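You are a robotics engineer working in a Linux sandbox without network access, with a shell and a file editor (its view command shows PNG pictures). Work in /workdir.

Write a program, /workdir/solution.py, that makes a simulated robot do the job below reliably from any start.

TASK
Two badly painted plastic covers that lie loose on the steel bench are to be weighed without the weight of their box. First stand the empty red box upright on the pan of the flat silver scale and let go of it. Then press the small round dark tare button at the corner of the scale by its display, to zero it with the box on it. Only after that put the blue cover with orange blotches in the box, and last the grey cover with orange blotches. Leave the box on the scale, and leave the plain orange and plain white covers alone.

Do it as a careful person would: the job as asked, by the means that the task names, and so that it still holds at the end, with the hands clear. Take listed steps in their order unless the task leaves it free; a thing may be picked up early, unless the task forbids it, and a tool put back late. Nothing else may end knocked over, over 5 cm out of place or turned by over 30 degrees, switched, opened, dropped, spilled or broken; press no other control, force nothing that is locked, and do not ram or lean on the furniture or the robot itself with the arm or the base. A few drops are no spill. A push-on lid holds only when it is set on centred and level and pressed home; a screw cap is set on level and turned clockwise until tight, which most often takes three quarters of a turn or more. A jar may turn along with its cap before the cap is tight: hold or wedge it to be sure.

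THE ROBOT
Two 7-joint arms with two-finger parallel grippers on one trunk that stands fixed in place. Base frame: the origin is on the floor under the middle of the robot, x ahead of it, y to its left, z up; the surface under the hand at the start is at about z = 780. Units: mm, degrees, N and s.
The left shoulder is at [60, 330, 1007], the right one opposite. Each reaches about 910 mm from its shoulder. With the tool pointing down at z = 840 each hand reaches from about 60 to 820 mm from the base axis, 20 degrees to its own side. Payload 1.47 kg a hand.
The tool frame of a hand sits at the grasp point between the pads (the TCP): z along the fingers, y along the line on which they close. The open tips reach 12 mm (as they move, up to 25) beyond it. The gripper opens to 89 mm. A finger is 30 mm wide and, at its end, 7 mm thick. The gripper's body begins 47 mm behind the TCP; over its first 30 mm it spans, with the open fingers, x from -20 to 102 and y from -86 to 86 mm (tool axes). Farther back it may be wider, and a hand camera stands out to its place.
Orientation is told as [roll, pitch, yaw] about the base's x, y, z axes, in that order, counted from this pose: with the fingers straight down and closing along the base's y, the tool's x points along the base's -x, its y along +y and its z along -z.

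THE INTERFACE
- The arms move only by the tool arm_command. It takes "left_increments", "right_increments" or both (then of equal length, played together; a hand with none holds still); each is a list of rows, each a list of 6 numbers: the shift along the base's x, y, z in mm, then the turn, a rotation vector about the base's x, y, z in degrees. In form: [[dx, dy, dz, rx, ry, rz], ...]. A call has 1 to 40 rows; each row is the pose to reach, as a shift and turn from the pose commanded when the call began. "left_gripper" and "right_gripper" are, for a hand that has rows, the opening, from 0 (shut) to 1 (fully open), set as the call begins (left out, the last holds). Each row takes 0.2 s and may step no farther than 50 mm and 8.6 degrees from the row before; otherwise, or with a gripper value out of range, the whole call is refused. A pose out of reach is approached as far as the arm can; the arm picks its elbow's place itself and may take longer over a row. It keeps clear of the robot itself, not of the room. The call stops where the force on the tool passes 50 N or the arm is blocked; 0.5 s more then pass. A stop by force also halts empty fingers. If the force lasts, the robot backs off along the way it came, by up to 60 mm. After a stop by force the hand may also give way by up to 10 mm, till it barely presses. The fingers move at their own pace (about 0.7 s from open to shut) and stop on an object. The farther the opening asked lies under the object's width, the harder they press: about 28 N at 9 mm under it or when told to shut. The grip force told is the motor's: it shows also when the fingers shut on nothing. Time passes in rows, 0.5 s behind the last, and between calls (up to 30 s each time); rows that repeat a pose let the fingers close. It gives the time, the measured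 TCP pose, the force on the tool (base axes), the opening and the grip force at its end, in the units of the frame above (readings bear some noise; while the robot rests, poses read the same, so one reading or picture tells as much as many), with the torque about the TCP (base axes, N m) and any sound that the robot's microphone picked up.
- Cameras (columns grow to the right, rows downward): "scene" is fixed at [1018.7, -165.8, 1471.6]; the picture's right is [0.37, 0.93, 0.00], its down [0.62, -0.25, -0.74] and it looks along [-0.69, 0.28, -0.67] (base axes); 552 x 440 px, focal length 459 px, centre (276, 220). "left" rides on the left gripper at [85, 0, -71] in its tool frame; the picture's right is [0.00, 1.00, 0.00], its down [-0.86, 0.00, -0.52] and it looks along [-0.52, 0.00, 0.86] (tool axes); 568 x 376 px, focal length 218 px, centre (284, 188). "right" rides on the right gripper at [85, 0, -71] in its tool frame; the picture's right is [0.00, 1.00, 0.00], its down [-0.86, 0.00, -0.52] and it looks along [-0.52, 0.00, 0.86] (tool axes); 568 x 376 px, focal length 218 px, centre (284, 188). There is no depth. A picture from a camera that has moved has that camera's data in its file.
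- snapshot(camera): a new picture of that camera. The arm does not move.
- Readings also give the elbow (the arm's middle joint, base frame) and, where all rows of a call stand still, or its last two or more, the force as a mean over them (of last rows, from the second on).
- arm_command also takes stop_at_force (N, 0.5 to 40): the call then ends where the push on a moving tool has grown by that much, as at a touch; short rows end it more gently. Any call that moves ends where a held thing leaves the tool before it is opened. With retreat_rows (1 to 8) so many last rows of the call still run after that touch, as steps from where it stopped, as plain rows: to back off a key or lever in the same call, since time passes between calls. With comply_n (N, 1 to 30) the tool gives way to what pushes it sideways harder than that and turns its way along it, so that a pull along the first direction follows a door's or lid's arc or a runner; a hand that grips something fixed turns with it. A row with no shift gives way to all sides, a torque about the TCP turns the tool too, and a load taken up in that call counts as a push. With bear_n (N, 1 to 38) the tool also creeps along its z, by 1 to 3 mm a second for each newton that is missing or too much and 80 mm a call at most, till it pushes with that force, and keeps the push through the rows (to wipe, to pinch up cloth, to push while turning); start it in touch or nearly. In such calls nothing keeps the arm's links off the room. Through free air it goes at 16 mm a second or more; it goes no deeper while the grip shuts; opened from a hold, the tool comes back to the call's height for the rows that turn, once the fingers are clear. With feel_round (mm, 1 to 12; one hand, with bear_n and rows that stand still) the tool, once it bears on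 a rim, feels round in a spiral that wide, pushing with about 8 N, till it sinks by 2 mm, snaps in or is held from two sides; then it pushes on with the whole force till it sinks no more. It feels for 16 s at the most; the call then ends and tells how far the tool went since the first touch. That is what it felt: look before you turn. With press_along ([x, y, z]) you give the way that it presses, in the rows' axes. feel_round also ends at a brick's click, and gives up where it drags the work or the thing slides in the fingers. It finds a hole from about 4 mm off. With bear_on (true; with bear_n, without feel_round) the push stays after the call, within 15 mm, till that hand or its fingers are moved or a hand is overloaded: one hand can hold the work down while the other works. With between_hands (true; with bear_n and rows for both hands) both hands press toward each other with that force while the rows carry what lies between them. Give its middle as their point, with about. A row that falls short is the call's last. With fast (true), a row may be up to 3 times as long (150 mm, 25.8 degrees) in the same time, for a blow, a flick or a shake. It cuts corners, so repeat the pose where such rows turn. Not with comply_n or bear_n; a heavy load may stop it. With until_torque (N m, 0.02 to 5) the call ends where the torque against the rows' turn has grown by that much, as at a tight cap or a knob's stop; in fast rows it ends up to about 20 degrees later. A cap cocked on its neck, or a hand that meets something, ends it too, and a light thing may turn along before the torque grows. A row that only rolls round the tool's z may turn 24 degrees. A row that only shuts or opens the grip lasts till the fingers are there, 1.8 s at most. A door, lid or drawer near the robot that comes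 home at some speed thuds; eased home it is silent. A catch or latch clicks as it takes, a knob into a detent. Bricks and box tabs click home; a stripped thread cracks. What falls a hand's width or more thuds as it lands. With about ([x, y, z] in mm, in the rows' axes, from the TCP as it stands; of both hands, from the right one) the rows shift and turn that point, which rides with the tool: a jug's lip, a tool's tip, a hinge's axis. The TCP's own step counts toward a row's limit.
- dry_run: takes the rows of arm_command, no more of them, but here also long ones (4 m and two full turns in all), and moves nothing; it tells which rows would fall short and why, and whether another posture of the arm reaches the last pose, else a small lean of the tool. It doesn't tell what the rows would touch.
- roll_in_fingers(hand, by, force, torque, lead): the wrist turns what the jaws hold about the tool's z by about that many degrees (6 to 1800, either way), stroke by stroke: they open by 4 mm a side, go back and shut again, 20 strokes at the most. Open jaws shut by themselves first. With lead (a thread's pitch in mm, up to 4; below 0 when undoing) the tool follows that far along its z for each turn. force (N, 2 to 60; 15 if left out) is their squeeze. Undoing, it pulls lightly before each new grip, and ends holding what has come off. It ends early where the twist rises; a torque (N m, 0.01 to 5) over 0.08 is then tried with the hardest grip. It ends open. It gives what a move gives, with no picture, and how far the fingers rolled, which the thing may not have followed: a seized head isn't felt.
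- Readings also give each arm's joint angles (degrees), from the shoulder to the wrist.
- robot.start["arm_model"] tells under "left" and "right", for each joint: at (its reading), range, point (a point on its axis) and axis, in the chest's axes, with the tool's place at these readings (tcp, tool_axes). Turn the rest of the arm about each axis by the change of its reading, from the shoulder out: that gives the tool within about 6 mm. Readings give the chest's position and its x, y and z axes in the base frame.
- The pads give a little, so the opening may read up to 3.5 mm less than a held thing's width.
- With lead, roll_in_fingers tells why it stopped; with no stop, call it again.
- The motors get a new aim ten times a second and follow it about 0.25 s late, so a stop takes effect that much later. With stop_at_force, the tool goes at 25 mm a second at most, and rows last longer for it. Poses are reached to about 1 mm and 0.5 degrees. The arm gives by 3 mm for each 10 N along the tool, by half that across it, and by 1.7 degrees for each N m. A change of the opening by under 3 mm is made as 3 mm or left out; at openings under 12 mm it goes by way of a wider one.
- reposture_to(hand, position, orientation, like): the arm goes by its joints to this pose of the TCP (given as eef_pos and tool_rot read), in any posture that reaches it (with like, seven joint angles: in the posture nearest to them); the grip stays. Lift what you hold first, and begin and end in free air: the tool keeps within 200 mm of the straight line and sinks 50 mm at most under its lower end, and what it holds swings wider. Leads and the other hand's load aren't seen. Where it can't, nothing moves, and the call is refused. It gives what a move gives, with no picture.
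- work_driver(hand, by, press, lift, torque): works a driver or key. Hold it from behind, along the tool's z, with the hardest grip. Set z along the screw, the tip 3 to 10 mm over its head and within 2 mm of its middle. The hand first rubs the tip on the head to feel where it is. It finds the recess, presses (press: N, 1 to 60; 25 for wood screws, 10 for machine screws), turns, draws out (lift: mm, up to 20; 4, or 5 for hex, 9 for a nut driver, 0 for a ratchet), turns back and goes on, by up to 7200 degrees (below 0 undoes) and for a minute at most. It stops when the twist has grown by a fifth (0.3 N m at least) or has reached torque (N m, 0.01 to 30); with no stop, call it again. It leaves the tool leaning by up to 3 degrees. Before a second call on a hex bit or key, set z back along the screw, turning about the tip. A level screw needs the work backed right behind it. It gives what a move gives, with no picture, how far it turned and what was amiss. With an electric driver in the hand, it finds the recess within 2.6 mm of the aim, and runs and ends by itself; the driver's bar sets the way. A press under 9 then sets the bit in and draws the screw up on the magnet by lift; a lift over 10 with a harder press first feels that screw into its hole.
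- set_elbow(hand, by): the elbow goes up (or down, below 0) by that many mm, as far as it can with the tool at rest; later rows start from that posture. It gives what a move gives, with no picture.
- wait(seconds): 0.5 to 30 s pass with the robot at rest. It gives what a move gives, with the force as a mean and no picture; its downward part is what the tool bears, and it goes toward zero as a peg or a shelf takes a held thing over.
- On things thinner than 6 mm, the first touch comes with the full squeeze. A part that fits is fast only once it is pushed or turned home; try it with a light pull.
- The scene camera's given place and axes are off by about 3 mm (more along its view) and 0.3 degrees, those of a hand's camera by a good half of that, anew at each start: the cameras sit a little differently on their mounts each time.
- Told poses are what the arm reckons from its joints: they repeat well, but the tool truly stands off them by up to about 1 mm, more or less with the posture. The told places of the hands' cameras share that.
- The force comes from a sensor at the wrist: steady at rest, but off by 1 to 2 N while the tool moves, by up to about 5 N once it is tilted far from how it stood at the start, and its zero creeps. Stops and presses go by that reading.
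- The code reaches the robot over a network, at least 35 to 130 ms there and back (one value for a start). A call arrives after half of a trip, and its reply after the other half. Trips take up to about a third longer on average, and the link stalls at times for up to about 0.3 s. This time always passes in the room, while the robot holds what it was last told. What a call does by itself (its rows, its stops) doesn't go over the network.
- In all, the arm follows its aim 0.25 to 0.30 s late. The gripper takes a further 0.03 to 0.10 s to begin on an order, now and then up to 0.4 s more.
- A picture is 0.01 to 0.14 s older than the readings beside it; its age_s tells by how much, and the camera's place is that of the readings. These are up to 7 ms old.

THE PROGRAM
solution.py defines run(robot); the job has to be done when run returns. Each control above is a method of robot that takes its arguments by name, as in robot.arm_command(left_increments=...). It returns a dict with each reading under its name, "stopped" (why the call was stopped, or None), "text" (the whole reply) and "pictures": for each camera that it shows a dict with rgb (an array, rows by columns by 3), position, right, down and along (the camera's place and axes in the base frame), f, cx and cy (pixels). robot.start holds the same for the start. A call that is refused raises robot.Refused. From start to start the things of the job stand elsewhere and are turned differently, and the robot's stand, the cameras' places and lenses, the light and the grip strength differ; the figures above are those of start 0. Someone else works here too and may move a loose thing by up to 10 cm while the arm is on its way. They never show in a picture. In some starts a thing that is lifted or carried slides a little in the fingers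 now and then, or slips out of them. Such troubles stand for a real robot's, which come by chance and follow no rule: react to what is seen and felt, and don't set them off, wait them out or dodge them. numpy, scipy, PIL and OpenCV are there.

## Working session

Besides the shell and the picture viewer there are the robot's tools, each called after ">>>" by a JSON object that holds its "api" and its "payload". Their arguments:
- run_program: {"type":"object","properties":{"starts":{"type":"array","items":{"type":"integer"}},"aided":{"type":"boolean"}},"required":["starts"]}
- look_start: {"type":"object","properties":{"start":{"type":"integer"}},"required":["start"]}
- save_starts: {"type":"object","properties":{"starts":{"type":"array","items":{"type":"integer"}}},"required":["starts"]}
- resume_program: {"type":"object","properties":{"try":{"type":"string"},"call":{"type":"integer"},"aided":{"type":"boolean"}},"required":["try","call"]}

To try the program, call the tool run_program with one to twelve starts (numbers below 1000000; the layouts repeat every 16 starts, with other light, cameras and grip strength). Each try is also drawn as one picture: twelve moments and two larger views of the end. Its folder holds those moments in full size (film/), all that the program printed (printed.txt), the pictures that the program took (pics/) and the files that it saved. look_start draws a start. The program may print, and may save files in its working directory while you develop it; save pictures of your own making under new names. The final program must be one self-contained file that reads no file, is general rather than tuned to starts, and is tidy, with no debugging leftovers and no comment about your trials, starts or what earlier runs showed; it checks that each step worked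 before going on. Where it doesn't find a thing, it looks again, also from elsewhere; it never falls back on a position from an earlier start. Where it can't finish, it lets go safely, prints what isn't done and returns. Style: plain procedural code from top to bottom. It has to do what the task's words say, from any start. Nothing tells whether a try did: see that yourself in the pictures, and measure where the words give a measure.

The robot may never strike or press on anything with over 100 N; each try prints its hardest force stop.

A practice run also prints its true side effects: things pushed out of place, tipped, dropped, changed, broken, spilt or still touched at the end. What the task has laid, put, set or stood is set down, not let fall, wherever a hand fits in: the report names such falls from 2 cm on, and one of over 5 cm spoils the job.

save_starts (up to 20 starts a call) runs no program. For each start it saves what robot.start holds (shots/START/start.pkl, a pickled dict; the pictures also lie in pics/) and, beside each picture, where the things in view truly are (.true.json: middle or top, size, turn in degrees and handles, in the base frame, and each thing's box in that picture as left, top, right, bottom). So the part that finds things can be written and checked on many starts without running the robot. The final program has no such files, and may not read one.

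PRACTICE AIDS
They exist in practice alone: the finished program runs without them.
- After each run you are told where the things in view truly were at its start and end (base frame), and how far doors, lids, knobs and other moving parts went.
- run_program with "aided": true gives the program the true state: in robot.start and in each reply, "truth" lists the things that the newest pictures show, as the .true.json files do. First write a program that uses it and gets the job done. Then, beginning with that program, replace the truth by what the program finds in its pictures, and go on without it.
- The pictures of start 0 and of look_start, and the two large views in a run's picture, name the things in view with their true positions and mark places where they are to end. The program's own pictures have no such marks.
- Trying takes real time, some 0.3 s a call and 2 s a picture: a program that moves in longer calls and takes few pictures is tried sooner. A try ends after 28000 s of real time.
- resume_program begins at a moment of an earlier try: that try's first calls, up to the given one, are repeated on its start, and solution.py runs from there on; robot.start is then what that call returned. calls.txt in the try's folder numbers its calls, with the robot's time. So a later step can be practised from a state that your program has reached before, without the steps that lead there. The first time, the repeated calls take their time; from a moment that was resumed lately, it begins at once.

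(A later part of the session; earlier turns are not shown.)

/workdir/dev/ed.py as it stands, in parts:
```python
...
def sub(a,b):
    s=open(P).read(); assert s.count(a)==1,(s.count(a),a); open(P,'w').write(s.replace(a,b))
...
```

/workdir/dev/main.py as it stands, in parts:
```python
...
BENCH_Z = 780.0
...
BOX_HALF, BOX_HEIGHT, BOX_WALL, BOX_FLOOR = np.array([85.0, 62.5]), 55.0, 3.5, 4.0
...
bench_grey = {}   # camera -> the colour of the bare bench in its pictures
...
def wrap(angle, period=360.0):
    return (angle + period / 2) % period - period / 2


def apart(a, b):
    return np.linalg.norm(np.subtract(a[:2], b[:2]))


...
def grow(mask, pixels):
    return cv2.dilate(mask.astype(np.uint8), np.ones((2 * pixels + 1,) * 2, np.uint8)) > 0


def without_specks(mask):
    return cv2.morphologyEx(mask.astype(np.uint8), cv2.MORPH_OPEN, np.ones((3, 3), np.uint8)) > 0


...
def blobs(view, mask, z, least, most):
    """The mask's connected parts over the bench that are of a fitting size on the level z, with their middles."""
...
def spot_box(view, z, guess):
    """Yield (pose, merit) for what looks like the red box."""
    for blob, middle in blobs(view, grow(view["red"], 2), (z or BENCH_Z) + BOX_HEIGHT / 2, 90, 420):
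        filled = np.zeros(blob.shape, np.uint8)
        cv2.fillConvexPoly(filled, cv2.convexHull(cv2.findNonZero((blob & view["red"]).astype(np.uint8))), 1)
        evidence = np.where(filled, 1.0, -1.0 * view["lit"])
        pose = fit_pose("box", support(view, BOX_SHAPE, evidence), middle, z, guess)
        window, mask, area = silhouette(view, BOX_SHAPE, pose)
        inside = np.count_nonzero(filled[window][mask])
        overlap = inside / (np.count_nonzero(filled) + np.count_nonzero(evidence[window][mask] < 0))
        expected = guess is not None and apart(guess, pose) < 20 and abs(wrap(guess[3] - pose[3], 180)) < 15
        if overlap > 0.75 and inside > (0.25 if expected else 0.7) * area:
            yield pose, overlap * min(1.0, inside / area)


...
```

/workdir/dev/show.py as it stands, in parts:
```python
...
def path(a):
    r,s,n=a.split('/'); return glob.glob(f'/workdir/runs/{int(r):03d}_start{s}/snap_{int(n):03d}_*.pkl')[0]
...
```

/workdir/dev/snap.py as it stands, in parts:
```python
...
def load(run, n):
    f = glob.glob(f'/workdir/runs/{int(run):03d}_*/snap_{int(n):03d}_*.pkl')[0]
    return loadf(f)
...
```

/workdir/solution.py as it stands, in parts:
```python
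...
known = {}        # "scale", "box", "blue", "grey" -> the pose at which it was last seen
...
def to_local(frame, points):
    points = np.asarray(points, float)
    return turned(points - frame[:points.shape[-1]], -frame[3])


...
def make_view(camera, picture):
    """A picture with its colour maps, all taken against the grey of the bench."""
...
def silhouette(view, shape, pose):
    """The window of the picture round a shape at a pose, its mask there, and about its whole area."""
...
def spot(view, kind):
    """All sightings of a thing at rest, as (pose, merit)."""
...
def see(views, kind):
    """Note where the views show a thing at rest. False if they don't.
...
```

View /workdir/view/m201.png

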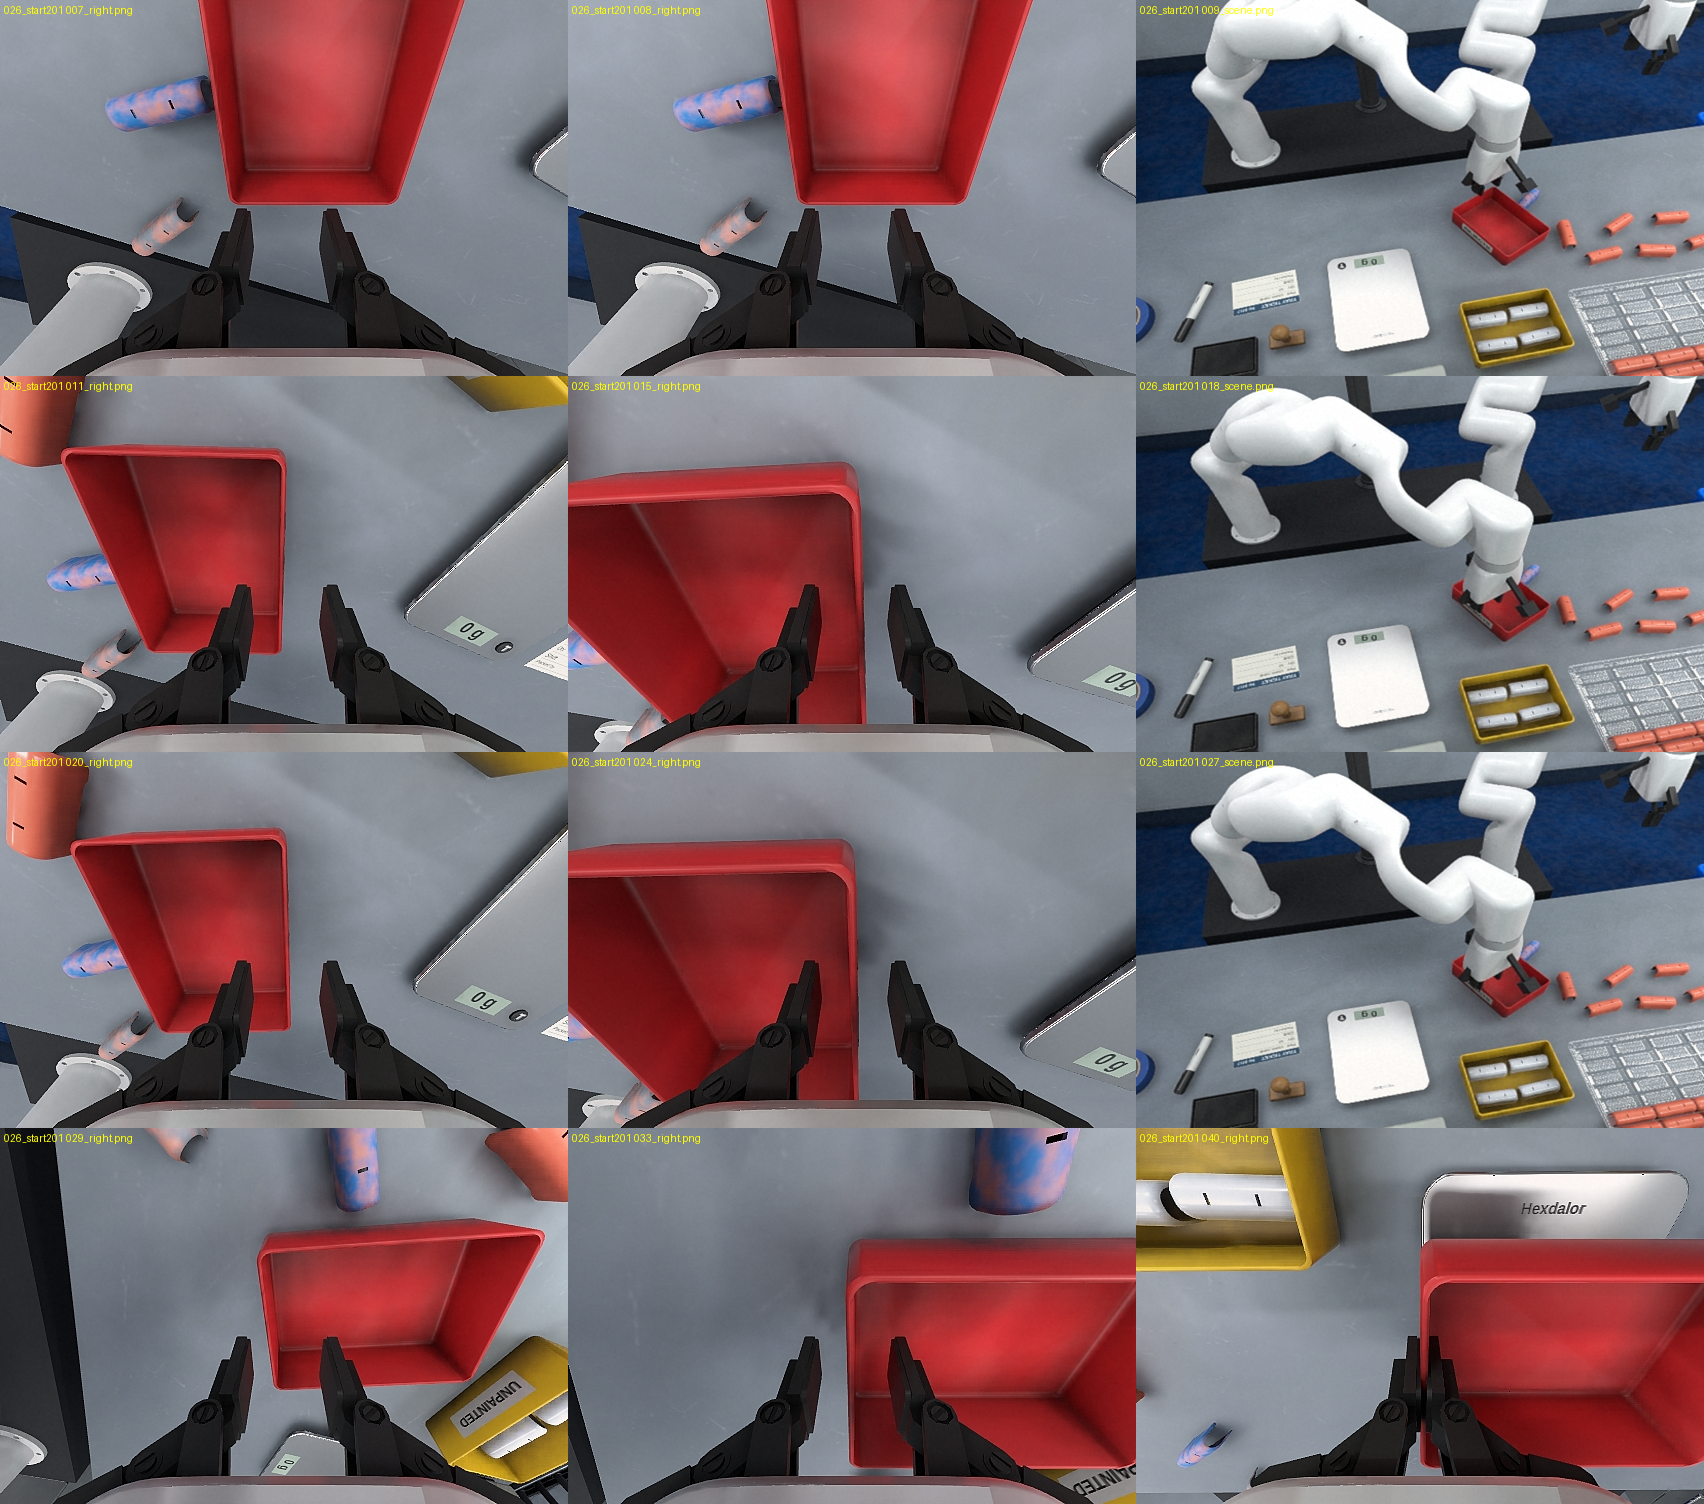

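View /workdir/view/disp.png

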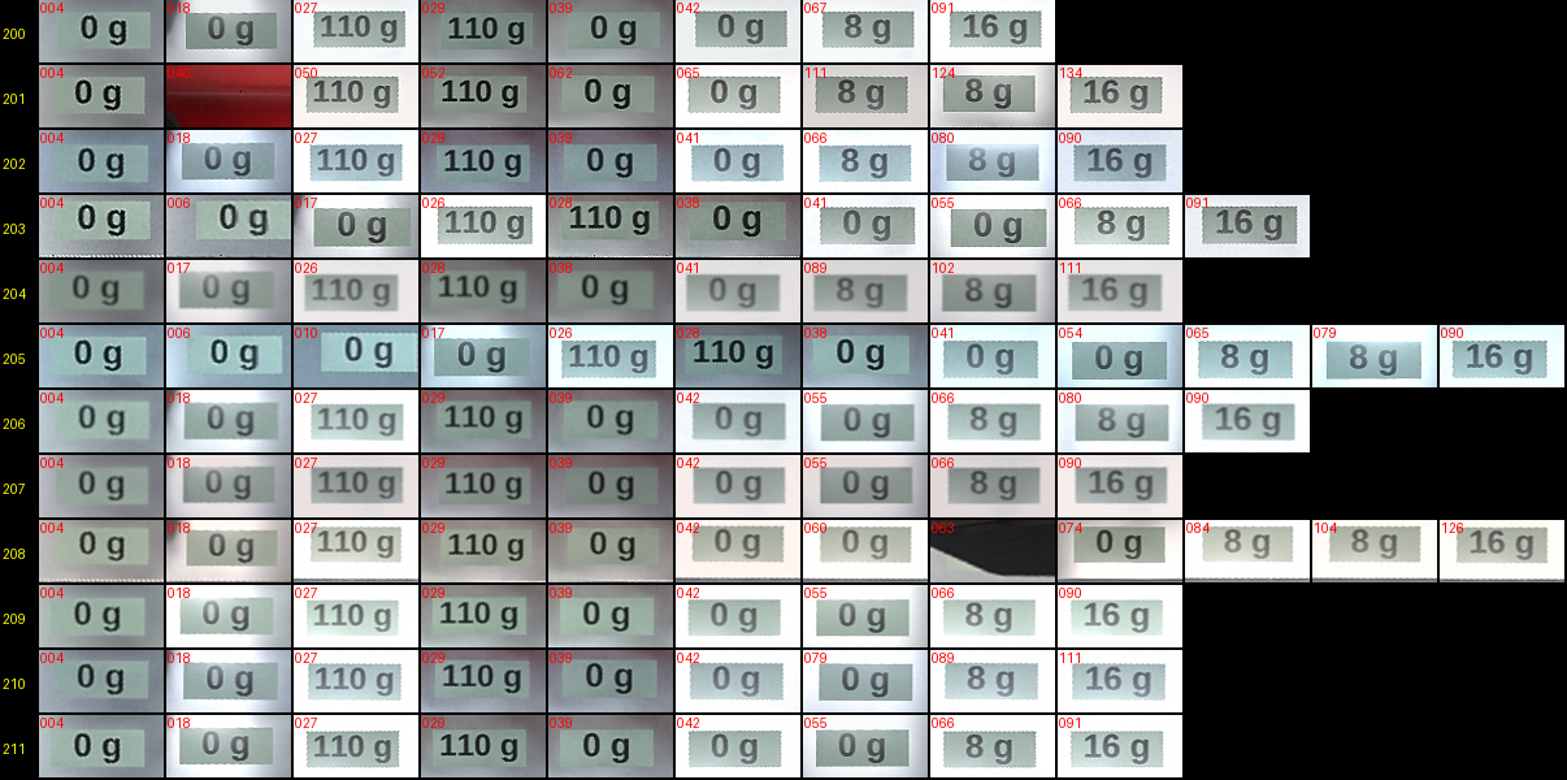

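```bash
cd /workdir && cat > dev/chk201.py <<'EOF'
import sys,json,numpy as np
from PIL import Image
sys.path.insert(0,'.')
import solution as S
P='runs/026_start201/pics/'
def view(n):
    j=json.load(open(P+n+'.json'))
    pic={k:(np.array(v) if isinstance(v,list) else v) for k,v in j.items()}
    pic['rgb']=np.array(Image.open(P+n+'.png').convert('RGB'))
    return S.make_view(n.split('_')[1],pic)
vs=[view('000_'+c) for c in('scene','left','right')]
for k in S.NAMES: S.see(vs,k)
print({k:v.round(1) for k,v in S.known.items()})
S.see([view('004_right')],'scale')
ims=[]
for n in ['007_right',('008_right','009_scene'),'011_right','015_right',('017_right','018_scene'),'020_right','024_right',('026_right','027_scene'),'029_right','033_right']:
    ns=[n] if isinstance(n,str) else n
    v=[view(x) for x in ns]
    old=S.known['box']
    sp=[[(p.round(1),round(m,2)) for p,m in S.spot(x,'box')] for x in v]
    ok=S.see(v,'box')
    print(n,ok,sp,S.to_local(old,S.known['box']).round(1))
    if n in('011_right','015_right','020_right','024_right'):
        im=v[0]['rgb'].copy(); im[v[0]['red']]=(im[v[0]['red']]*.5+[0,120,0]).astype('u1')
        import cv2
        w,m,_=S.silhouette(v[0],S.BOX_SHAPE,S.known['box'])
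        full=np.zeros(im.shape[:2],'u1'); full[w]=m
        cv2.drawContours(im,cv2.findContours(full,0,1)[0],-1,(255,255,0),1)
        ims.append(im)
Image.fromarray(np.vstack([np.hstack(ims[:2]),np.hstack(ims[2:])])).save('view/c201.png')
EOF
python3 dev/chk201.py
```

```text
{'scale': array([628.4, -95.9, 798. ,  -1.5]), 'box': array([436.8, 125.2, 780. ,  26. ]), 'blue': array([417.5, 282.7, 780. , 127.5]), 'grey': array([293.1, 260.7, 780. , 154. ])}
007_right False [[]] [0. 0. 0. 0.]
('008_right', '009_scene') True [[], [(array([493.6, 195.8, 780. ,  27. ]), np.float64(0.97))]] [82.  38.6  0.   1. ]
011_right True [[(array([497.4, 202.6, 780. ,  23. ]), np.float64(0.83))]] [ 6.5  4.3  0.  -4. ]
015_right True [[(array([487.5, 194.1, 780. ,  26. ]), np.float64(0.81))]] [-12.4  -4.    0.    3. ]
('017_right', '018_scene') True [[(array([495.9, 200.3, 780. ,  24. ]), np.float64(0.88))], []] [10.2  2.   0.  -2. ]
020_right True [[(array([497.9, 200.7, 780. ,  24.5]), np.float64(0.85))]] [ 2.  -0.5  0.   0.5]
024_right True [[(array([487.5, 193.8, 780. ,  26. ]), np.float64(0.78))]] [-12.3  -1.9   0.    1.5]
('026_right', '027_scene') True [[(array([496. , 203.3, 780. ,  22. ]), np.float64(0.86))], []] [11.8  4.8  0.  -4. ]
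029_right True [[(array([485.7, 195.7, 780. ,  25.5]), np.float64(0.97))]] [-12.4  -3.3   0.    3.5]
033_right True [[(array([486.7, 195.7, 780. ,  26. ]), np.float64(0.67))]] [ 0.9 -0.4  0.   0.5]
```

View /workdir/view/c201.png

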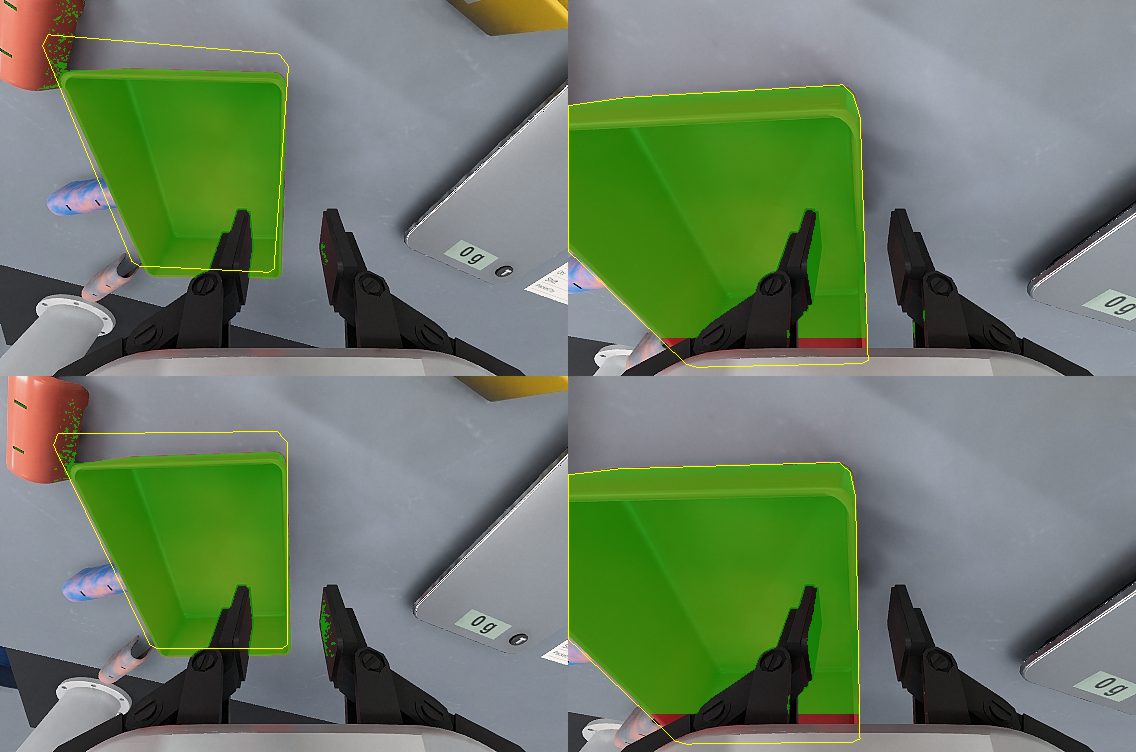

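```bash
cd /workdir && cp dev/main.py dev/main_v6.py && ls dev runs | head -80; nproc; ls shots | wc -l; ls runs/025_start124 runs/025_start124/pics | head -60; head -c 1500 runs/025_start124/printed.txt
```

```text
dev:
boxfit.py
build.sh
chk201.py
col.py
data.py
disp.py
ed.py
ev.py
ev_log.sh
evs.py
fault_box.py
fault_drop.py
feat.py
held.py
lg.py
log.py
main.py
main_v1.py
main_v2.py
main_v3.py
main_v4.py
main_v5.py
main_v6.py
masks.py
miss.py
mont.py
mos.py
px.py
res.py
show.py
sm.py
snap.py
t2.py
t3.py
tab.py
tr.py
tv.py
vision.py
zoom.py

runs:
002_start3
003_start3
004_start13
007_start13
008_start0
008_start1
008_start2
008_start3
008_start4
008_start5
009_start0
010_start1
010_start10
010_start11
010_start12
010_start6
010_start7
010_start8
010_start9
011_start14
011_start15
011_start16
011_start17
011_start18
011_start19
011_start20
011_start21
011_start22
011_start23
011_start24
011_start25
012_start14
012_start23
012_start24
013_start26
013_start27
013_start28
013_start29
2
56
runs/025_start124:
calls.txt
film
film.png
log.txt
pics
printed.txt
snap_001_look_at_scale_right.pkl
snap_002_pick_up_right.pkl
snap_003_has_moved_right.pkl
snap_004_carry_box_to_pan_right.pkl
snap_005_check_box_right.pkl
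snap_006_tare_right.pkl
snap_007_tare_right.pkl
snap_008_check_box_right.pkl
snap_009_pick_up_right.pkl
snap_010_has_moved_right.pkl
snap_011_carry_cover_to_box_right.pkl
snap_012_check_box_right.pkl
snap_013_pick_up_right.pkl
snap_014_has_moved_right.pkl
snap_015_carry_cover_to_box_right.pkl
snap_016_check_box_right.pkl
solution.py

runs/025_start124/pics:
000_left.json
000_left.png
000_right.json
000_right.png
000_scene.json
000_scene.png
004_right.json
004_right.png
006_right.json
006_right.png
010_right.json
010_right.png
017_right.json
017_right.png
026_right.json
026_right.png
028_right.json
028_right.png
038_right.json
038_right.png
041_right.json
041_right.png
043_right.json
043_right.png
047_right.json
047_right.png
054_right.json
054_right.png
065_right.json
065_right.png
068_right.json
068_right.png
072_right.json
072_right.png
Done: the box stands on the tared scale with both covers in it.
```

```bash
cd /workdir && cat dev/log.py; cat dev/evs.py; cat dev/ed.py; ls runs/*/snap_*.pkl | wc -l
```

```text
# ======== development logging (not part of the final program) ========
import pickle as _pk, functools as _ft, sys as _sys
_LOG = open("log.txt", "w")
_T = {"truth": None, "n": 0}
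def _p(*a):
    print(f"[{now.get('time_s', 0):6.1f}]", *a, file=_LOG, flush=True)
def _f(x):
    if isinstance(x, np.ndarray): return np.round(x, 1).tolist() if x.size <= 6 else f"arr{x.shape}"
    if isinstance(x, dict): return "view"
    if isinstance(x, (list, tuple)): return [_f(y) for y in x] if len(x) < 5 else f"list{len(x)}"
    if isinstance(x, (float, np.floating)): return round(float(x), 1)
    return x
def _trace(name):
    fn = globals()[name]
    @_ft.wraps(fn)
    def w(*a, **k):
        _p(">", name, *[_f(x) for x in a if not hasattr(x, "arm_command")])
        r = fn(*a, **k)
        _p("<", name, _f(r))
        return r
    globals()[name] = w
for _n in "find pick_up lower put_down_here free_place set_aside check_box box_grip_as_seen reads_zero tare place_in_box".split():
    if _n in globals(): _trace(_n)
_command = command
def command(robot, hand, rows, opening=None, **o):
    r = _command(robot, hand, rows, opening, **o)
    extra = [l for l in now["text"].split("\n") if not l.startswith(("left_", "right_", "chest", "time_s")) and "joints allow" not in l]
    _p("  cmd", hand, len(rows), _f(tool_pose(hand)), "w", now[hand + "_grip_width"], "gf", now[hand + "_grip_force"], "Fz", now[hand + "_wrist_force"][2], "j7", now[hand + "_joint angles"][6], o or "", "!!" + " | ".join(extra)[:230] if extra else "")
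    return r
def look(robot, camera):
    r = robot.snapshot(camera=camera)
    _T["truth"] = r.get("truth"); _T["n"] += 1
    who = _sys._getframe(1).f_code.co_name
    pic = dict(r["pictures"][camera])
    _pk.dump({"pic": pic, "camera": camera, "truth": r.get("truth"), "known": dict(known), "grey": dict(bench_grey), "who": who,
              "now": {k: v for k, v in now.items() if k not in ("pictures", "truth")}}, open(f"snap_{_T['n']:03d}_{who}_{camera}.pkl", "wb"))
    _p("  look", _T["n"], camera, who)
    return make_view(camera, pic)
_see = see
def see(views, kind):
    r = _see(views, kind)
    e = ""
    if r and _T["truth"]:
        nm = {"box": "red reject box", "scale": "parts scale pan"}.get(kind, "scrapped cover")
        c = [t for t in _T["truth"] if t["name"] == nm]
        if c:
            t = min(c, key=lambda t: apart(t.get("centre", t.get("top")), known[kind])); p = t.get("centre", t.get("top"))
            e = f"err {apart(p, known[kind]):.1f} {wrap(known[kind][3] - t['yaw'] - 90 * (kind == 'scale'), 180):.1f} tilt {t.get('tilt')} z {t.get('foot_top_z')}"
    _p("  see", kind, _f(known[kind]) if r else "NOT SEEN", e)
    return r
"""start pictures of shots/: bench grey check and sightings vs truth"""
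import sys; sys.path.insert(0,'/workdir/dev')
from snap import *
import json,os
from multiprocessing import Pool
def ev(s):
    d=pickle.load(open(f'/workdir/shots/{s}/start.pkl','rb')); M.known.clear(); M.bench_grey.clear(); o=[]
    T=[t for f in glob.glob(f'/workdir/shots/{s}/**/*.true.json',recursive=True) for t in (lambda j:j if isinstance(j,list) else j.get('things',j))(json.load(open(f)))]
    views=[M.make_view(c,p) for c,p in d['pictures'].items()]
    for (c,p),v in zip(d['pictures'].items(),views):
        rgb=cv2.GaussianBlur(p['rgb'].astype(np.float32),(0,0),.6)+4
        r,l,b=np.moveaxis(np.log(rgb/M.bench_grey[c]),2,0); v2=dict(v,r=r-l,b=b-l,one=np.ones_like(l))
        P=M.grid(np.arange(320,440,5.),np.arange(-400,420,5.),780); ok=(M.sample(v2,'one',P)>.99)&(M.sample(v2,'light',P)>-.4)
        if ok.sum()>200:
            e=np.array([np.median(M.sample(v2,k,P)[ok]) for k in ('r','b','light')])
            if np.abs(e[:2]).max()>.025 or abs(e[2])>.25: o.append(f'{c} grey off {np.round(e,2)}')
    for k in M.NAMES:
        nm={"box": "red reject box", "scale": "parts scale pan"}.get(k, "scrapped cover"); c=[tpose(t) for t in T if t['name']==nm]
        if not M.see(views,k): o.append('no '+k); continue
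        if k in('blue','grey') and c: c=[(max if k=='blue' else min)(c,key=lambda t:t[0])]
        e=min([M.apart(t,M.known[k]) for t in c],default=999)
        if e>15: o.append(f'{k} err {e:.0f}')
    return s,o
if __name__=='__main__':
    S=sorted(int(x) for x in os.listdir('/workdir/shots') if x.isdigit())
    print(len(S),[(s,o) for s,o in Pool(2).map(ev,S) if o])
import re
P='/workdir/dev/main.py'
def sub(a,b):
    s=open(P).read(); assert s.count(a)==1,(s.count(a),a); open(P,'w').write(s.replace(a,b))
def fn(name,text):
    s=open(P).read(); m=re.search(r'^def '+name+r'\(.*?(?=^\S(?!ef '+name+r'\()|\Z)',s,re.S|re.M)
    i=s.index('def '+name+'('); m=re.search(r'\n\n\n(?=\S)',s[i:]); j=i+m.start() if m else len(s)
    new=text.strip('\n')
    open(P,'w').write(s[:i]+new+(s[j:] if m else '\n') if new else s[:i]+s[j+3:])
2763
```

```bash
cd /workdir && cat > dev/evbox.py <<'EOF'
"""box fit error over all logged snaps, for variants of the red mask"""
import sys,glob,pickle,numpy as np,cv2
sys.path.insert(0,'/workdir/dev')
import main_v6 as M
from multiprocessing import Pool
cv2.setNumThreads(1)
def op(m,k): return cv2.morphologyEx(m.astype('u1'),cv2.MORPH_OPEN,np.ones((k,k),'u1'))>0
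V={'old':lambda v:v['red'],
   'o3':lambda v:op(v['red'],3),
   'o5':lambda v:op(v['red'],5),
   'no':lambda v:op(v['red']&~M.grow(op(v['orange'],3),3),3)}
def ev(f):
    d=pickle.load(open(f,'rb'))
    T=[t for t in d.get('truth') or [] if t['name']=='red reject box']
    if not T: return None
    t=T[0]; c=np.array(t['centre'])
    if min(abs(c[2]-807.5),abs(c[2]-825.5))>2 or (t.get('tilt') or 0)>2 or d['who']=='carry_box_to_pan': return None
    M.known.clear(); M.known.update(d['known']); M.bench_grey.clear(); M.bench_grey.update(d['grey'])
    v=M.make_view(d['camera'],d['pic']); out={}
    for k,fn in V.items():
        h=M.spot(dict(v,red=fn(v)),'box')
        if h:
            p=max(h,key=lambda x:x[1])[0]; out[k]=(M.apart(p,c),abs(M.wrap(p[3]-t['yaw'],180)))
        else: out[k]=(np.nan,np.nan)
    return f,d['who'],d['camera'],out
if __name__=='__main__':
    F=sorted(f for f in glob.glob('/workdir/runs/0[12]*/snap_*.pkl') if int(f.split('/')[3][:3])>=14)
    print(len(F),flush=True)
    R=[r for r in Pool(2).map(ev,F,20) if r]
    pickle.dump(R,open('/workdir/view/evbox.pkl','wb'))
EOF
time timeout 570 python3 dev/evbox.py
```

```text
1815
real	2m32.133s
user	4m55.439s
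sys	0m2.570s
```

```bash
cd /workdir && cat > dev/evbox2.py <<'EOF'
import pickle,numpy as np
R=pickle.load(open('view/evbox.pkl','rb'))
ks=list(R[0][3])
for grp in sorted({(r[1],r[2]=='scene') for r in R}):
    X=[r for r in R if (r[1],r[2]=='scene')==grp]
    print(grp,len(X))
    for k in ks:
        e=np.array([r[3][k] for r in X]); ok=~np.isnan(e[:,0])
        if ok.any(): print('    %4s miss %3d  med %.1f p95 %.1f max %.1f  >5mm %d   yaw p95 %.1f max %.1f'%(k,(~ok).sum(),np.median(e[ok,0]),np.percentile(e[ok,0],95),e[ok,0].max(),(e[ok,0]>5).sum(),np.percentile(e[ok,1],95),e[ok,1].max()))
EOF
python3 dev/evbox2.py
```

```text
('carry_cover_to_box', False) 108
     old miss   0  med 2.3 p95 4.1 max 6.4  >5mm 3   yaw p95 0.5 max 1.0
      o3 miss   0  med 2.2 p95 4.1 max 6.4  >5mm 3   yaw p95 0.5 max 1.0
      o5 miss   0  med 2.2 p95 4.1 max 6.4  >5mm 3   yaw p95 0.5 max 0.8
      no miss   0  med 2.2 p95 4.1 max 6.4  >5mm 3   yaw p95 0.5 max 1.0
('check_box', False) 319
     old miss   0  med 2.5 p95 4.8 max 7.6  >5mm 14   yaw p95 0.5 max 2.0
      o3 miss   0  med 2.5 p95 4.8 max 7.6  >5mm 14   yaw p95 0.5 max 2.0
      o5 miss   0  med 2.5 p95 4.8 max 7.6  >5mm 14   yaw p95 0.5 max 2.0
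      no miss   0  med 2.5 p95 4.8 max 7.6  >5mm 14   yaw p95 0.5 max 2.0
('find', False) 168
     old miss  41  med 3.2 p95 8.0 max 30.4  >5mm 30   yaw p95 1.5 max 89.5
      o3 miss  41  med 3.2 p95 8.2 max 30.4  >5mm 30   yaw p95 2.0 max 89.5
      o5 miss  41  med 3.2 p95 8.6 max 30.1  >5mm 31   yaw p95 2.0 max 89.5
      no miss  41  med 3.2 p95 8.2 max 30.4  >5mm 30   yaw p95 2.0 max 89.5
('find', True) 168
     old miss   0  med 6.6 p95 13.1 max 14.3  >5mm 109   yaw p95 2.5 max 11.0
      o3 miss   0  med 6.6 p95 13.4 max 14.6  >5mm 109   yaw p95 2.5 max 11.0
      o5 miss   0  med 6.6 p95 13.4 max 14.6  >5mm 109   yaw p95 2.5 max 11.0
      no miss   0  med 6.6 p95 13.4 max 14.6  >5mm 109   yaw p95 2.5 max 11.0
('free_place', False) 23
     old miss   0  med 3.4 p95 7.0 max 7.6  >5mm 2   yaw p95 0.5 max 1.5
      o3 miss   0  med 3.5 p95 6.8 max 7.6  >5mm 2   yaw p95 1.4 max 1.5
      o5 miss   0  med 3.5 p95 6.6 max 7.4  >5mm 2   yaw p95 1.4 max 1.5
      no miss   0  med 3.5 p95 6.8 max 7.6  >5mm 2   yaw p95 1.4 max 1.5
('has_moved', False) 248
     old miss 170  med 2.1 p95 3.7 max 4.4  >5mm 0   yaw p95 1.0 max 2.0
      o3 miss 170  med 2.1 p95 3.8 max 4.4  >5mm 0   yaw p95 1.2 max 2.0
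      o5 miss 170  med 2.2 p95 3.8 max 4.4  >5mm 0   yaw p95 1.2 max 2.0
      no miss 170  med 2.1 p95 3.8 max 4.4  >5mm 0   yaw p95 1.2 max 2.0
('look_at_scale', False) 102
     old miss  30  med 2.9 p95 5.5 max 6.4  >5mm 8   yaw p95 1.0 max 1.0
      o3 miss  30  med 2.9 p95 5.4 max 6.2  >5mm 8   yaw p95 1.0 max 1.0
      o5 miss  30  med 2.9 p95 5.6 max 6.4  >5mm 10   yaw p95 1.0 max 1.0
      no miss  30  med 2.9 p95 5.4 max 6.2  >5mm 8   yaw p95 1.0 max 1.0
('pick_up', False) 407
     old miss 211  med 1.9 p95 7.3 max 30.2  >5mm 22   yaw p95 1.5 max 89.5
      o3 miss 211  med 1.8 p95 7.3 max 29.7  >5mm 23   yaw p95 1.1 max 89.5
      o5 miss 211  med 1.8 p95 7.4 max 30.7  >5mm 23   yaw p95 1.1 max 90.0
      no miss 211  med 1.8 p95 7.3 max 29.7  >5mm 23   yaw p95 1.1 max 89.5
('tare', False) 126
     old miss   0  med 3.3 p95 5.7 max 7.4  >5mm 16   yaw p95 1.0 max 1.5
      o3 miss   0  med 3.3 p95 5.7 max 7.4  >5mm 17   yaw p95 1.0 max 1.5
      o5 miss   0  med 3.4 p95 5.6 max 7.6  >5mm 17   yaw p95 1.5 max 1.5
      no miss   0  med 3.3 p95 5.7 max 7.4  >5mm 17   yaw p95 1.0 max 1.5
```

```bash
cd /workdir && cat > dev/chk201b.py <<'EOF'
import sys,json,numpy as np
from PIL import Image
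sys.path.insert(0,'dev')
from evbox import *
S=M
P='runs/026_start201/pics/'
def view(n):
    j=json.load(open(P+n+'.json'))
    pic={k:(np.array(v) if isinstance(v,list) else v) for k,v in j.items()}
    pic['rgb']=np.array(Image.open(P+n+'.png').convert('RGB'))
    return S.make_view(n.split('_')[1],pic)
vs=[view('000_'+c) for c in('scene','left','right')]
for k in S.NAMES: S.see(vs,k)
S.see([view('004_right')],'scale')
S.known['box']=np.array([493.6,195.8,780,27])
for n in ['007_right','011_right','015_right','017_right','020_right','024_right','026_right','029_right','033_right']:
    v=view(n)
    print(n,{k:[(p[[0,1,3]].round(1).tolist(),round(float(m),2)) for p,m in S.spot(dict(v,red=f(v)),'box')] for k,f in V.items()})
EOF
python3 dev/chk201b.py
```

```text
007_right {'old': [([487.1, 194.8, 25.5], 0.4)], 'o3': [([487.4, 195.1, 26.0], 0.39)], 'o5': [([487.4, 195.1, 26.0], 0.39)], 'no': [([487.4, 195.1, 26.0], 0.39)]}
011_right {'old': [([497.4, 202.6, 23.0], 0.83)], 'o3': [([488.7, 194.9, 25.5], 0.99)], 'o5': [([489.0, 195.0, 25.5], 0.99)], 'no': [([488.6, 194.6, 25.5], 0.99)]}
015_right {'old': [([487.2, 194.3, 25.5], 0.81)], 'o3': [([487.2, 194.3, 25.5], 0.81)], 'o5': [([487.2, 194.3, 25.5], 0.81)], 'no': [([487.2, 194.3, 25.5], 0.81)]}
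017_right {'old': [([495.4, 200.2, 24.0], 0.88)], 'o3': [([487.9, 194.6, 26.0], 0.99)], 'o5': [([487.9, 194.4, 26.0], 0.99)], 'no': [([487.6, 194.0, 26.0], 0.99)]}
020_right {'old': [([498.6, 200.5, 25.0], 0.85)], 'o3': [([488.8, 194.7, 25.5], 0.98)], 'o5': [([487.8, 194.0, 26.0], 0.99)], 'no': [([488.1, 194.3, 25.5], 0.98)]}
024_right {'old': [([487.6, 193.8, 26.0], 0.78)], 'o3': [([487.6, 193.8, 26.0], 0.78)], 'o5': [([487.6, 193.8, 26.0], 0.78)], 'no': [([487.6, 193.8, 26.0], 0.78)]}
026_right {'old': [([495.9, 201.6, 23.0], 0.86)], 'o3': [([488.6, 194.8, 26.0], 0.98)], 'o5': [([488.2, 194.4, 26.0], 0.99)], 'no': [([487.8, 194.0, 26.0], 0.99)]}
029_right {'old': [([485.3, 195.6, 25.5], 0.97)], 'o3': [([485.3, 195.6, 25.5], 0.97)], 'o5': [([485.3, 195.6, 25.5], 0.97)], 'no': [([485.3, 195.6, 25.5], 0.97)]}
033_right {'old': [([486.5, 195.9, 26.0], 0.67)], 'o3': [([486.5, 195.2, 25.5], 0.67)], 'o5': [([486.4, 195.5, 25.5], 0.67)], 'no': [([486.5, 195.2, 25.5], 0.67)]}
```

```bash
cd /workdir && cat > dev/evred.py <<'EOF'
"""how much of the plain orange covers passes for red, per variant"""
from evbox import *
V['o7']=lambda v:op(v['red'],7)
V['no5']=lambda v:op(v['red']&~M.grow(op(v['orange'],3),3),5)
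def ev2(f):
    d=pickle.load(open(f,'rb'))
    T=d.get('truth') or []
    C=[t for t in T if t['name']=='loose bench cover']
    if not C: return None
    M.bench_grey.clear(); M.bench_grey.update(d['grey'])
    v=M.make_view(d['camera'],d['pic'])
    m=np.zeros(v['red'].shape,bool)
    for t in C:
        w,k,_=M.silhouette(v,M.COVER_SHAPE,np.array([*t['centre'][:2],780,t['yaw']])); m[w]|=k
    for t in T:
        if t['name']=='red reject box':
            w,k,_=M.silhouette(v,M.BOX_SHAPE*[1.1,1.1,1.1],np.array([*t['centre'][:2],t['centre'][2]-28,t['yaw']])); m[w]&=~M.grow(k,4)
    return f,{k:int((fn(v)&m).sum()) for k,fn in V.items()}
if __name__=='__main__':
    F=sorted(f for f in glob.glob('/workdir/runs/0[12]*/snap_*.pkl') if int(f.split('/')[3][:3])>=14)
    R=[r for r in Pool(2).map(ev2,F,20) if r]
    print(len(R))
    for k in V: 
        a=np.array([r[1][k] for r in R]); print(k,(a>0).sum(),(a>30).sum(),(a>200).sum(),a.max())
    print(sorted(R,key=lambda r:-r[1]['no5'])[:8])
EOF
cd dev && time python3 evred.py
```

```text
871
old 314 53 3 1038
o3 19 11 3 977
o5 7 5 2 927
no 5 3 2 935
o7 4 3 2 901
no5 4 3 2 910
[('/workdir/runs/020_start14/snap_002_pick_up_right.pkl', {'old': 1038, 'o3': 977, 'o5': 927, 'no': 935, 'o7': 901, 'no5': 910}), ('/workdir/runs/015_start46/snap_002_pick_up_right.pkl', {'old': 837, 'o3': 787, 'o5': 736, 'no': 500, 'o7': 685, 'no5': 457}), ('/workdir/runs/020_start14/snap_003_has_moved_right.pkl', {'old': 95, 'o3': 81, 'o5': 61, 'no': 81, 'o7': 28, 'no5': 61}), ('/workdir/runs/025_start126/snap_002_pick_up_right.pkl', {'old': 227, 'o3': 204, 'o5': 172, 'no': 28, 'o7': 152, 'no5': 24}), ('/workdir/runs/014_start38/snap_002_pick_up_right.pkl', {'old': 0, 'o3': 0, 'o5': 0, 'no': 0, 'o7': 0, 'no5': 0}), ('/workdir/runs/014_start38/snap_003_pick_up_right.pkl',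 {'old': 0, 'o3': 0, 'o5': 0, 'no': 0, 'o7': 0, 'no5': 0}), ('/workdir/runs/014_start38/snap_010_free_place_left.pkl', {'old': 5, 'o3': 0, 'o5': 0, 'no': 0, 'o7': 0, 'no5': 0}), ('/workdir/runs/014_start38/snap_011_pick_up_left.pkl', {'old': 2, 'o3': 0, 'o5': 0, 'no': 0, 'o7': 0, 'no5': 0})]
real	0m6.925s
user	0m8.669s
sys	0m4.088s
```

```bash
cd /workdir/dev && cat > vred.py <<'EOF'
from evbox import *
from PIL import Image
ims=[]
for f in ['020_start14/snap_002_pick_up_right','015_start46/snap_002_pick_up_right','025_start126/snap_002_pick_up_right']:
    d=pickle.load(open('/workdir/runs/'+f+'.pkl','rb'))
    M.known.clear(); M.known.update(d['known']); M.bench_grey.clear(); M.bench_grey.update(d['grey'])
    v=M.make_view(d['camera'],d['pic'])
    t=[t for t in d['truth'] if t['name']=='red reject box'][0]
    print(f,t['centre'],t['yaw'],{k:[(p[[0,1,3]].round(1).tolist(),round(float(m),2)) for p,m in M.spot(dict(v,red=fn(v)),'box')] for k,fn in V.items()})
    im=v['rgb'].copy(); r=V['no'](v); im[r]=(im[r]*.5+[0,120,0]).astype('u1')
    ims.append(np.hstack([v['rgb'],im]))
Image.fromarray(np.vstack(ims)).save('/workdir/view/vred.png')
EOF
python3 vred.py
```

```text
020_start14/snap_002_pick_up_right [521.0, 155.0, 807.0] 81.0 {'old': [([524.8, 155.8, 81.0], 0.97)], 'o3': [([524.8, 155.8, 81.0], 0.97)], 'o5': [([524.8, 155.8, 81.0], 0.97)], 'no': [([524.8, 155.8, 81.0], 0.97)]}
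015_start46/snap_002_pick_up_right [521.0, 155.0, 807.0] 81.0 {'old': [([521.7, 156.7, 80.5], 0.99)], 'o3': [([522.1, 156.4, 80.5], 0.99)], 'o5': [([522.1, 156.4, 80.5], 0.99)], 'no': [([522.1, 156.4, 80.5], 0.99)]}
025_start126/snap_002_pick_up_right [521.0, 155.0, 807.0] 81.0 {'old': [([520.0, 152.5, 81.0], 0.98)], 'o3': [([519.7, 152.7, 81.0], 0.98)], 'o5': [([519.7, 152.7, 81.0], 0.98)], 'no': [([519.7, 152.7, 81.0], 0.98)]}
```

View /workdir/view/vred.png

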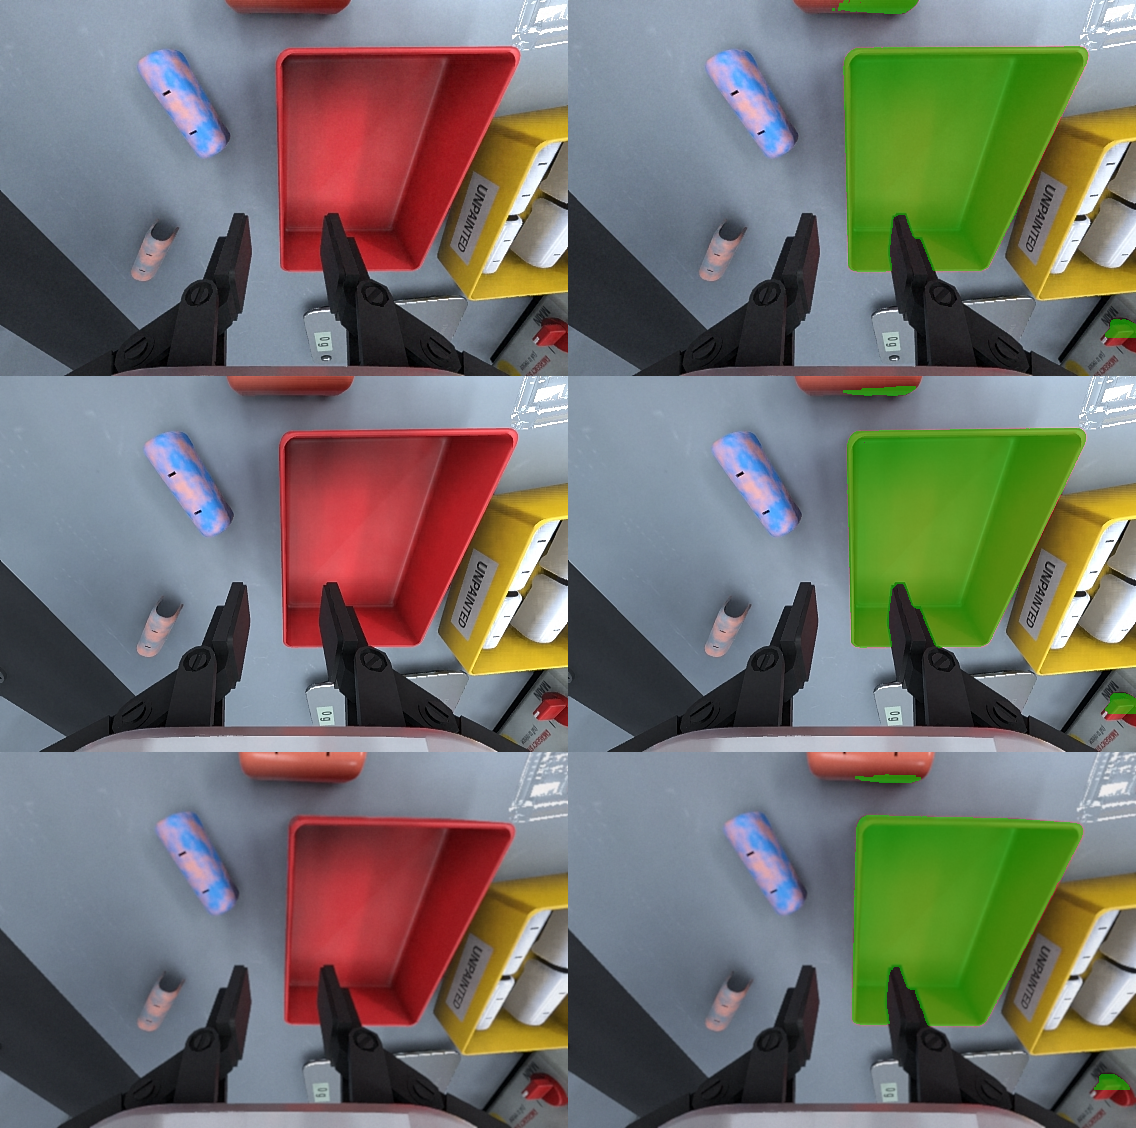

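```bash
cd /workdir && python3 - <<'EOF'
import sys; sys.path.insert(0,'dev')
from ed import *
sub('''    for blob, middle in blobs(view, grow(view["red"], 2), (z or BENCH_Z) + BOX_HEIGHT / 2, 90, 420):
        filled = np.zeros(blob.shape, np.uint8)
        cv2.fillConvexPoly(filled, cv2.convexHull(cv2.findNonZero((blob & view["red"]).astype(np.uint8))), 1)
        evidence = np.where(filled, 1.0, -1.0 * view["lit"])
''','''    red = without_specks(view["red"])
    for blob, middle in blobs(view, grow(red, 2), (z or BENCH_Z) + BOX_HEIGHT / 2, 90, 420):
        filled = np.zeros(blob.shape, np.uint8)
        cv2.fillConvexPoly(filled, cv2.convexHull(cv2.findNonZero((blob & red).astype(np.uint8))), 1)
        evidence = np.where(filled, np.where(red, 1.0, 0.1), -1.0 * view["lit"])
''')
EOF
cat > dev/evbox3.py <<'EOF'
import sys,glob,pickle,numpy as np,cv2
sys.path.insert(0,'/workdir/dev')
import main_v6 as A, main as B
from multiprocessing import Pool
cv2.setNumThreads(1)
def ev(f):
    d=pickle.load(open(f,'rb'))
    T=[t for t in d.get('truth') or [] if t['name']=='red reject box']
    if not T: return None
    t=T[0]; c=np.array(t['centre'])
    held=d['who']=='carry_box_to_pan'
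    if not held and (min(abs(c[2]-807.5),abs(c[2]-825.5))>2 or (t.get('tilt') or 0)>2): return None
    out={}
    for k,M in (('old',A),('new',B)):
        M.known.clear(); M.known.update(d['known']); M.bench_grey.clear(); M.bench_grey.update(d['grey'])
        v=M.make_view(d['camera'],d['pic'])
        g=np.array([c[0]+6,c[1]-5,c[2]-27.5,t['yaw']+2])
        h=list(M.spot_box(v,g[2],g)) if held else M.spot(v,'box')
        if h:
            p=max(h,key=lambda x:x[1])[0]; out[k]=(M.apart(p,c),abs(M.wrap(p[3]-t['yaw'],180)))
        else: out[k]=(np.nan,np.nan)
    who=d['who']
    if who in('pick_up','has_moved'): who+='_box' if A.apart(d['now']['right_eef_pos'],c)<110 and c[2]<815 and d['camera']=='right' else '_cover'
    return f,who,d['camera'],out
if __name__=='__main__':
    F=sorted(f for f in glob.glob('/workdir/runs/0[12]*/snap_*.pkl') if int(f.split('/')[3][:3])>=14)
    R=[r for r in Pool(2).map(ev,F,20) if r]
    pickle.dump(R,open('/workdir/view/evbox.pkl','wb'))
EOF
python3 dev/evbox3.py && python3 dev/evbox2.py
sed -e 's/^from evbox import \*/import main as M, cv2\nV={"new":lambda v:v["red"]}/' dev/chk201b.py > dev/chk201c.py; python3 dev/chk201c.py
echo "--- without speck removal"; sed -e 's/^S=M/S=M; M.without_specks=lambda m:m/' dev/chk201c.py > dev/chk201d.py; python3 dev/chk201d.py
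```

```text
('carry_box_to_pan', False) 65
     old miss   0  med 2.4 p95 5.2 max 5.8  >5mm 4   yaw p95 2.5 max 4.5
     new miss   0  med 2.2 p95 4.8 max 5.7  >5mm 3   yaw p95 2.4 max 3.0
('carry_cover_to_box', False) 108
     old miss   0  med 2.3 p95 4.1 max 6.4  >5mm 3   yaw p95 0.5 max 1.0
     new miss   0  med 2.2 p95 4.1 max 6.2  >5mm 3   yaw p95 0.5 max 0.8
('check_box', False) 319
     old miss   0  med 2.5 p95 4.8 max 7.6  >5mm 14   yaw p95 0.5 max 2.0
     new miss   0  med 2.5 p95 4.9 max 7.6  >5mm 15   yaw p95 0.6 max 2.0
('find', False) 168
     old miss  41  med 3.2 p95 8.0 max 30.4  >5mm 30   yaw p95 1.5 max 89.5
     new miss  41  med 3.3 p95 8.5 max 30.2  >5mm 33   yaw p95 2.0 max 89.5
('find', True) 168
     old miss   0  med 6.6 p95 13.1 max 14.3  >5mm 109   yaw p95 2.5 max 11.0
     new miss   0  med 6.6 p95 13.7 max 14.4  >5mm 109   yaw p95 2.5 max 2.5
('free_place', False) 23
     old miss   0  med 3.4 p95 7.0 max 7.6  >5mm 2   yaw p95 0.5 max 1.5
     new miss   0  med 3.4 p95 6.8 max 7.8  >5mm 3   yaw p95 1.9 max 2.5
('has_moved_box', False) 57
     old miss   0  med 1.7 p95 3.7 max 4.0  >5mm 0   yaw p95 1.2 max 2.0
     new miss   0  med 1.7 p95 3.6 max 4.2  >5mm 0   yaw p95 1.0 max 2.0
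('has_moved_cover', False) 191
     old miss 170  med 2.5 p95 3.7 max 4.4  >5mm 0   yaw p95 0.6 max 0.7
     new miss 170  med 2.5 p95 4.3 max 4.4  >5mm 0   yaw p95 0.7 max 1.0
('look_at_scale', False) 102
     old miss  30  med 2.9 p95 5.5 max 6.4  >5mm 8   yaw p95 1.0 max 1.0
     new miss  30  med 3.0 p95 5.6 max 6.4  >5mm 11   yaw p95 1.0 max 1.0
('pick_up_box', False) 100
     old miss   0  med 1.3 p95 3.4 max 14.2  >5mm 1   yaw p95 1.0 max 2.0
     new miss   0  med 1.3 p95 3.3 max 14.7  >5mm 1   yaw p95 1.0 max 1.0
('pick_up_cover', False) 307
     old miss 211  med 2.5 p95 12.0 max 30.2  >5mm 21   yaw p95 2.6 max 89.5
     new miss 210  med 2.6 p95 11.3 max 30.3  >5mm 25   yaw p95 2.6 max 89.5
('tare', False) 126
     old miss   0  med 3.3 p95 5.7 max 7.4  >5mm 16   yaw p95 1.0 max 1.5
     new miss   0  med 3.4 p95 5.9 max 8.6  >5mm 22   yaw p95 1.4 max 1.5
007_right {'new': [([487.4, 195.1, 26.0], 0.39)]}
011_right {'new': [([488.3, 194.5, 26.0], 0.98)]}
015_right {'new': [([487.5, 194.1, 26.0], 0.81)]}
017_right {'new': [([487.4, 194.4, 26.0], 0.99)]}
020_right {'new': [([488.1, 194.3, 26.0], 0.98)]}
024_right {'new': [([487.3, 193.6, 26.0], 0.79)]}
026_right {'new': [([488.0, 194.5, 26.0], 0.97)]}
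029_right {'new': [([485.3, 195.6, 25.5], 0.97)]}
033_right {'new': [([486.4, 195.5, 25.5], 0.67)]}
--- without speck removal
007_right {'new': [([487.1, 194.8, 25.5], 0.4)]}
011_right {'new': [([489.4, 195.1, 26.0], 0.79)]}
015_right {'new': [([487.5, 194.1, 26.0], 0.81)]}
017_right {'new': [([488.6, 194.8, 26.0], 0.86)]}
020_right {'new': [([488.9, 195.1, 25.5], 0.82)]}
024_right {'new': [([487.3, 193.6, 26.0], 0.79)]}
026_right {'new': [([489.6, 195.8, 25.5], 0.84)]}
029_right {'new': [([485.3, 195.6, 25.5], 0.97)]}
033_right {'new': [([487.0, 195.5, 26.0], 0.67)]}
```

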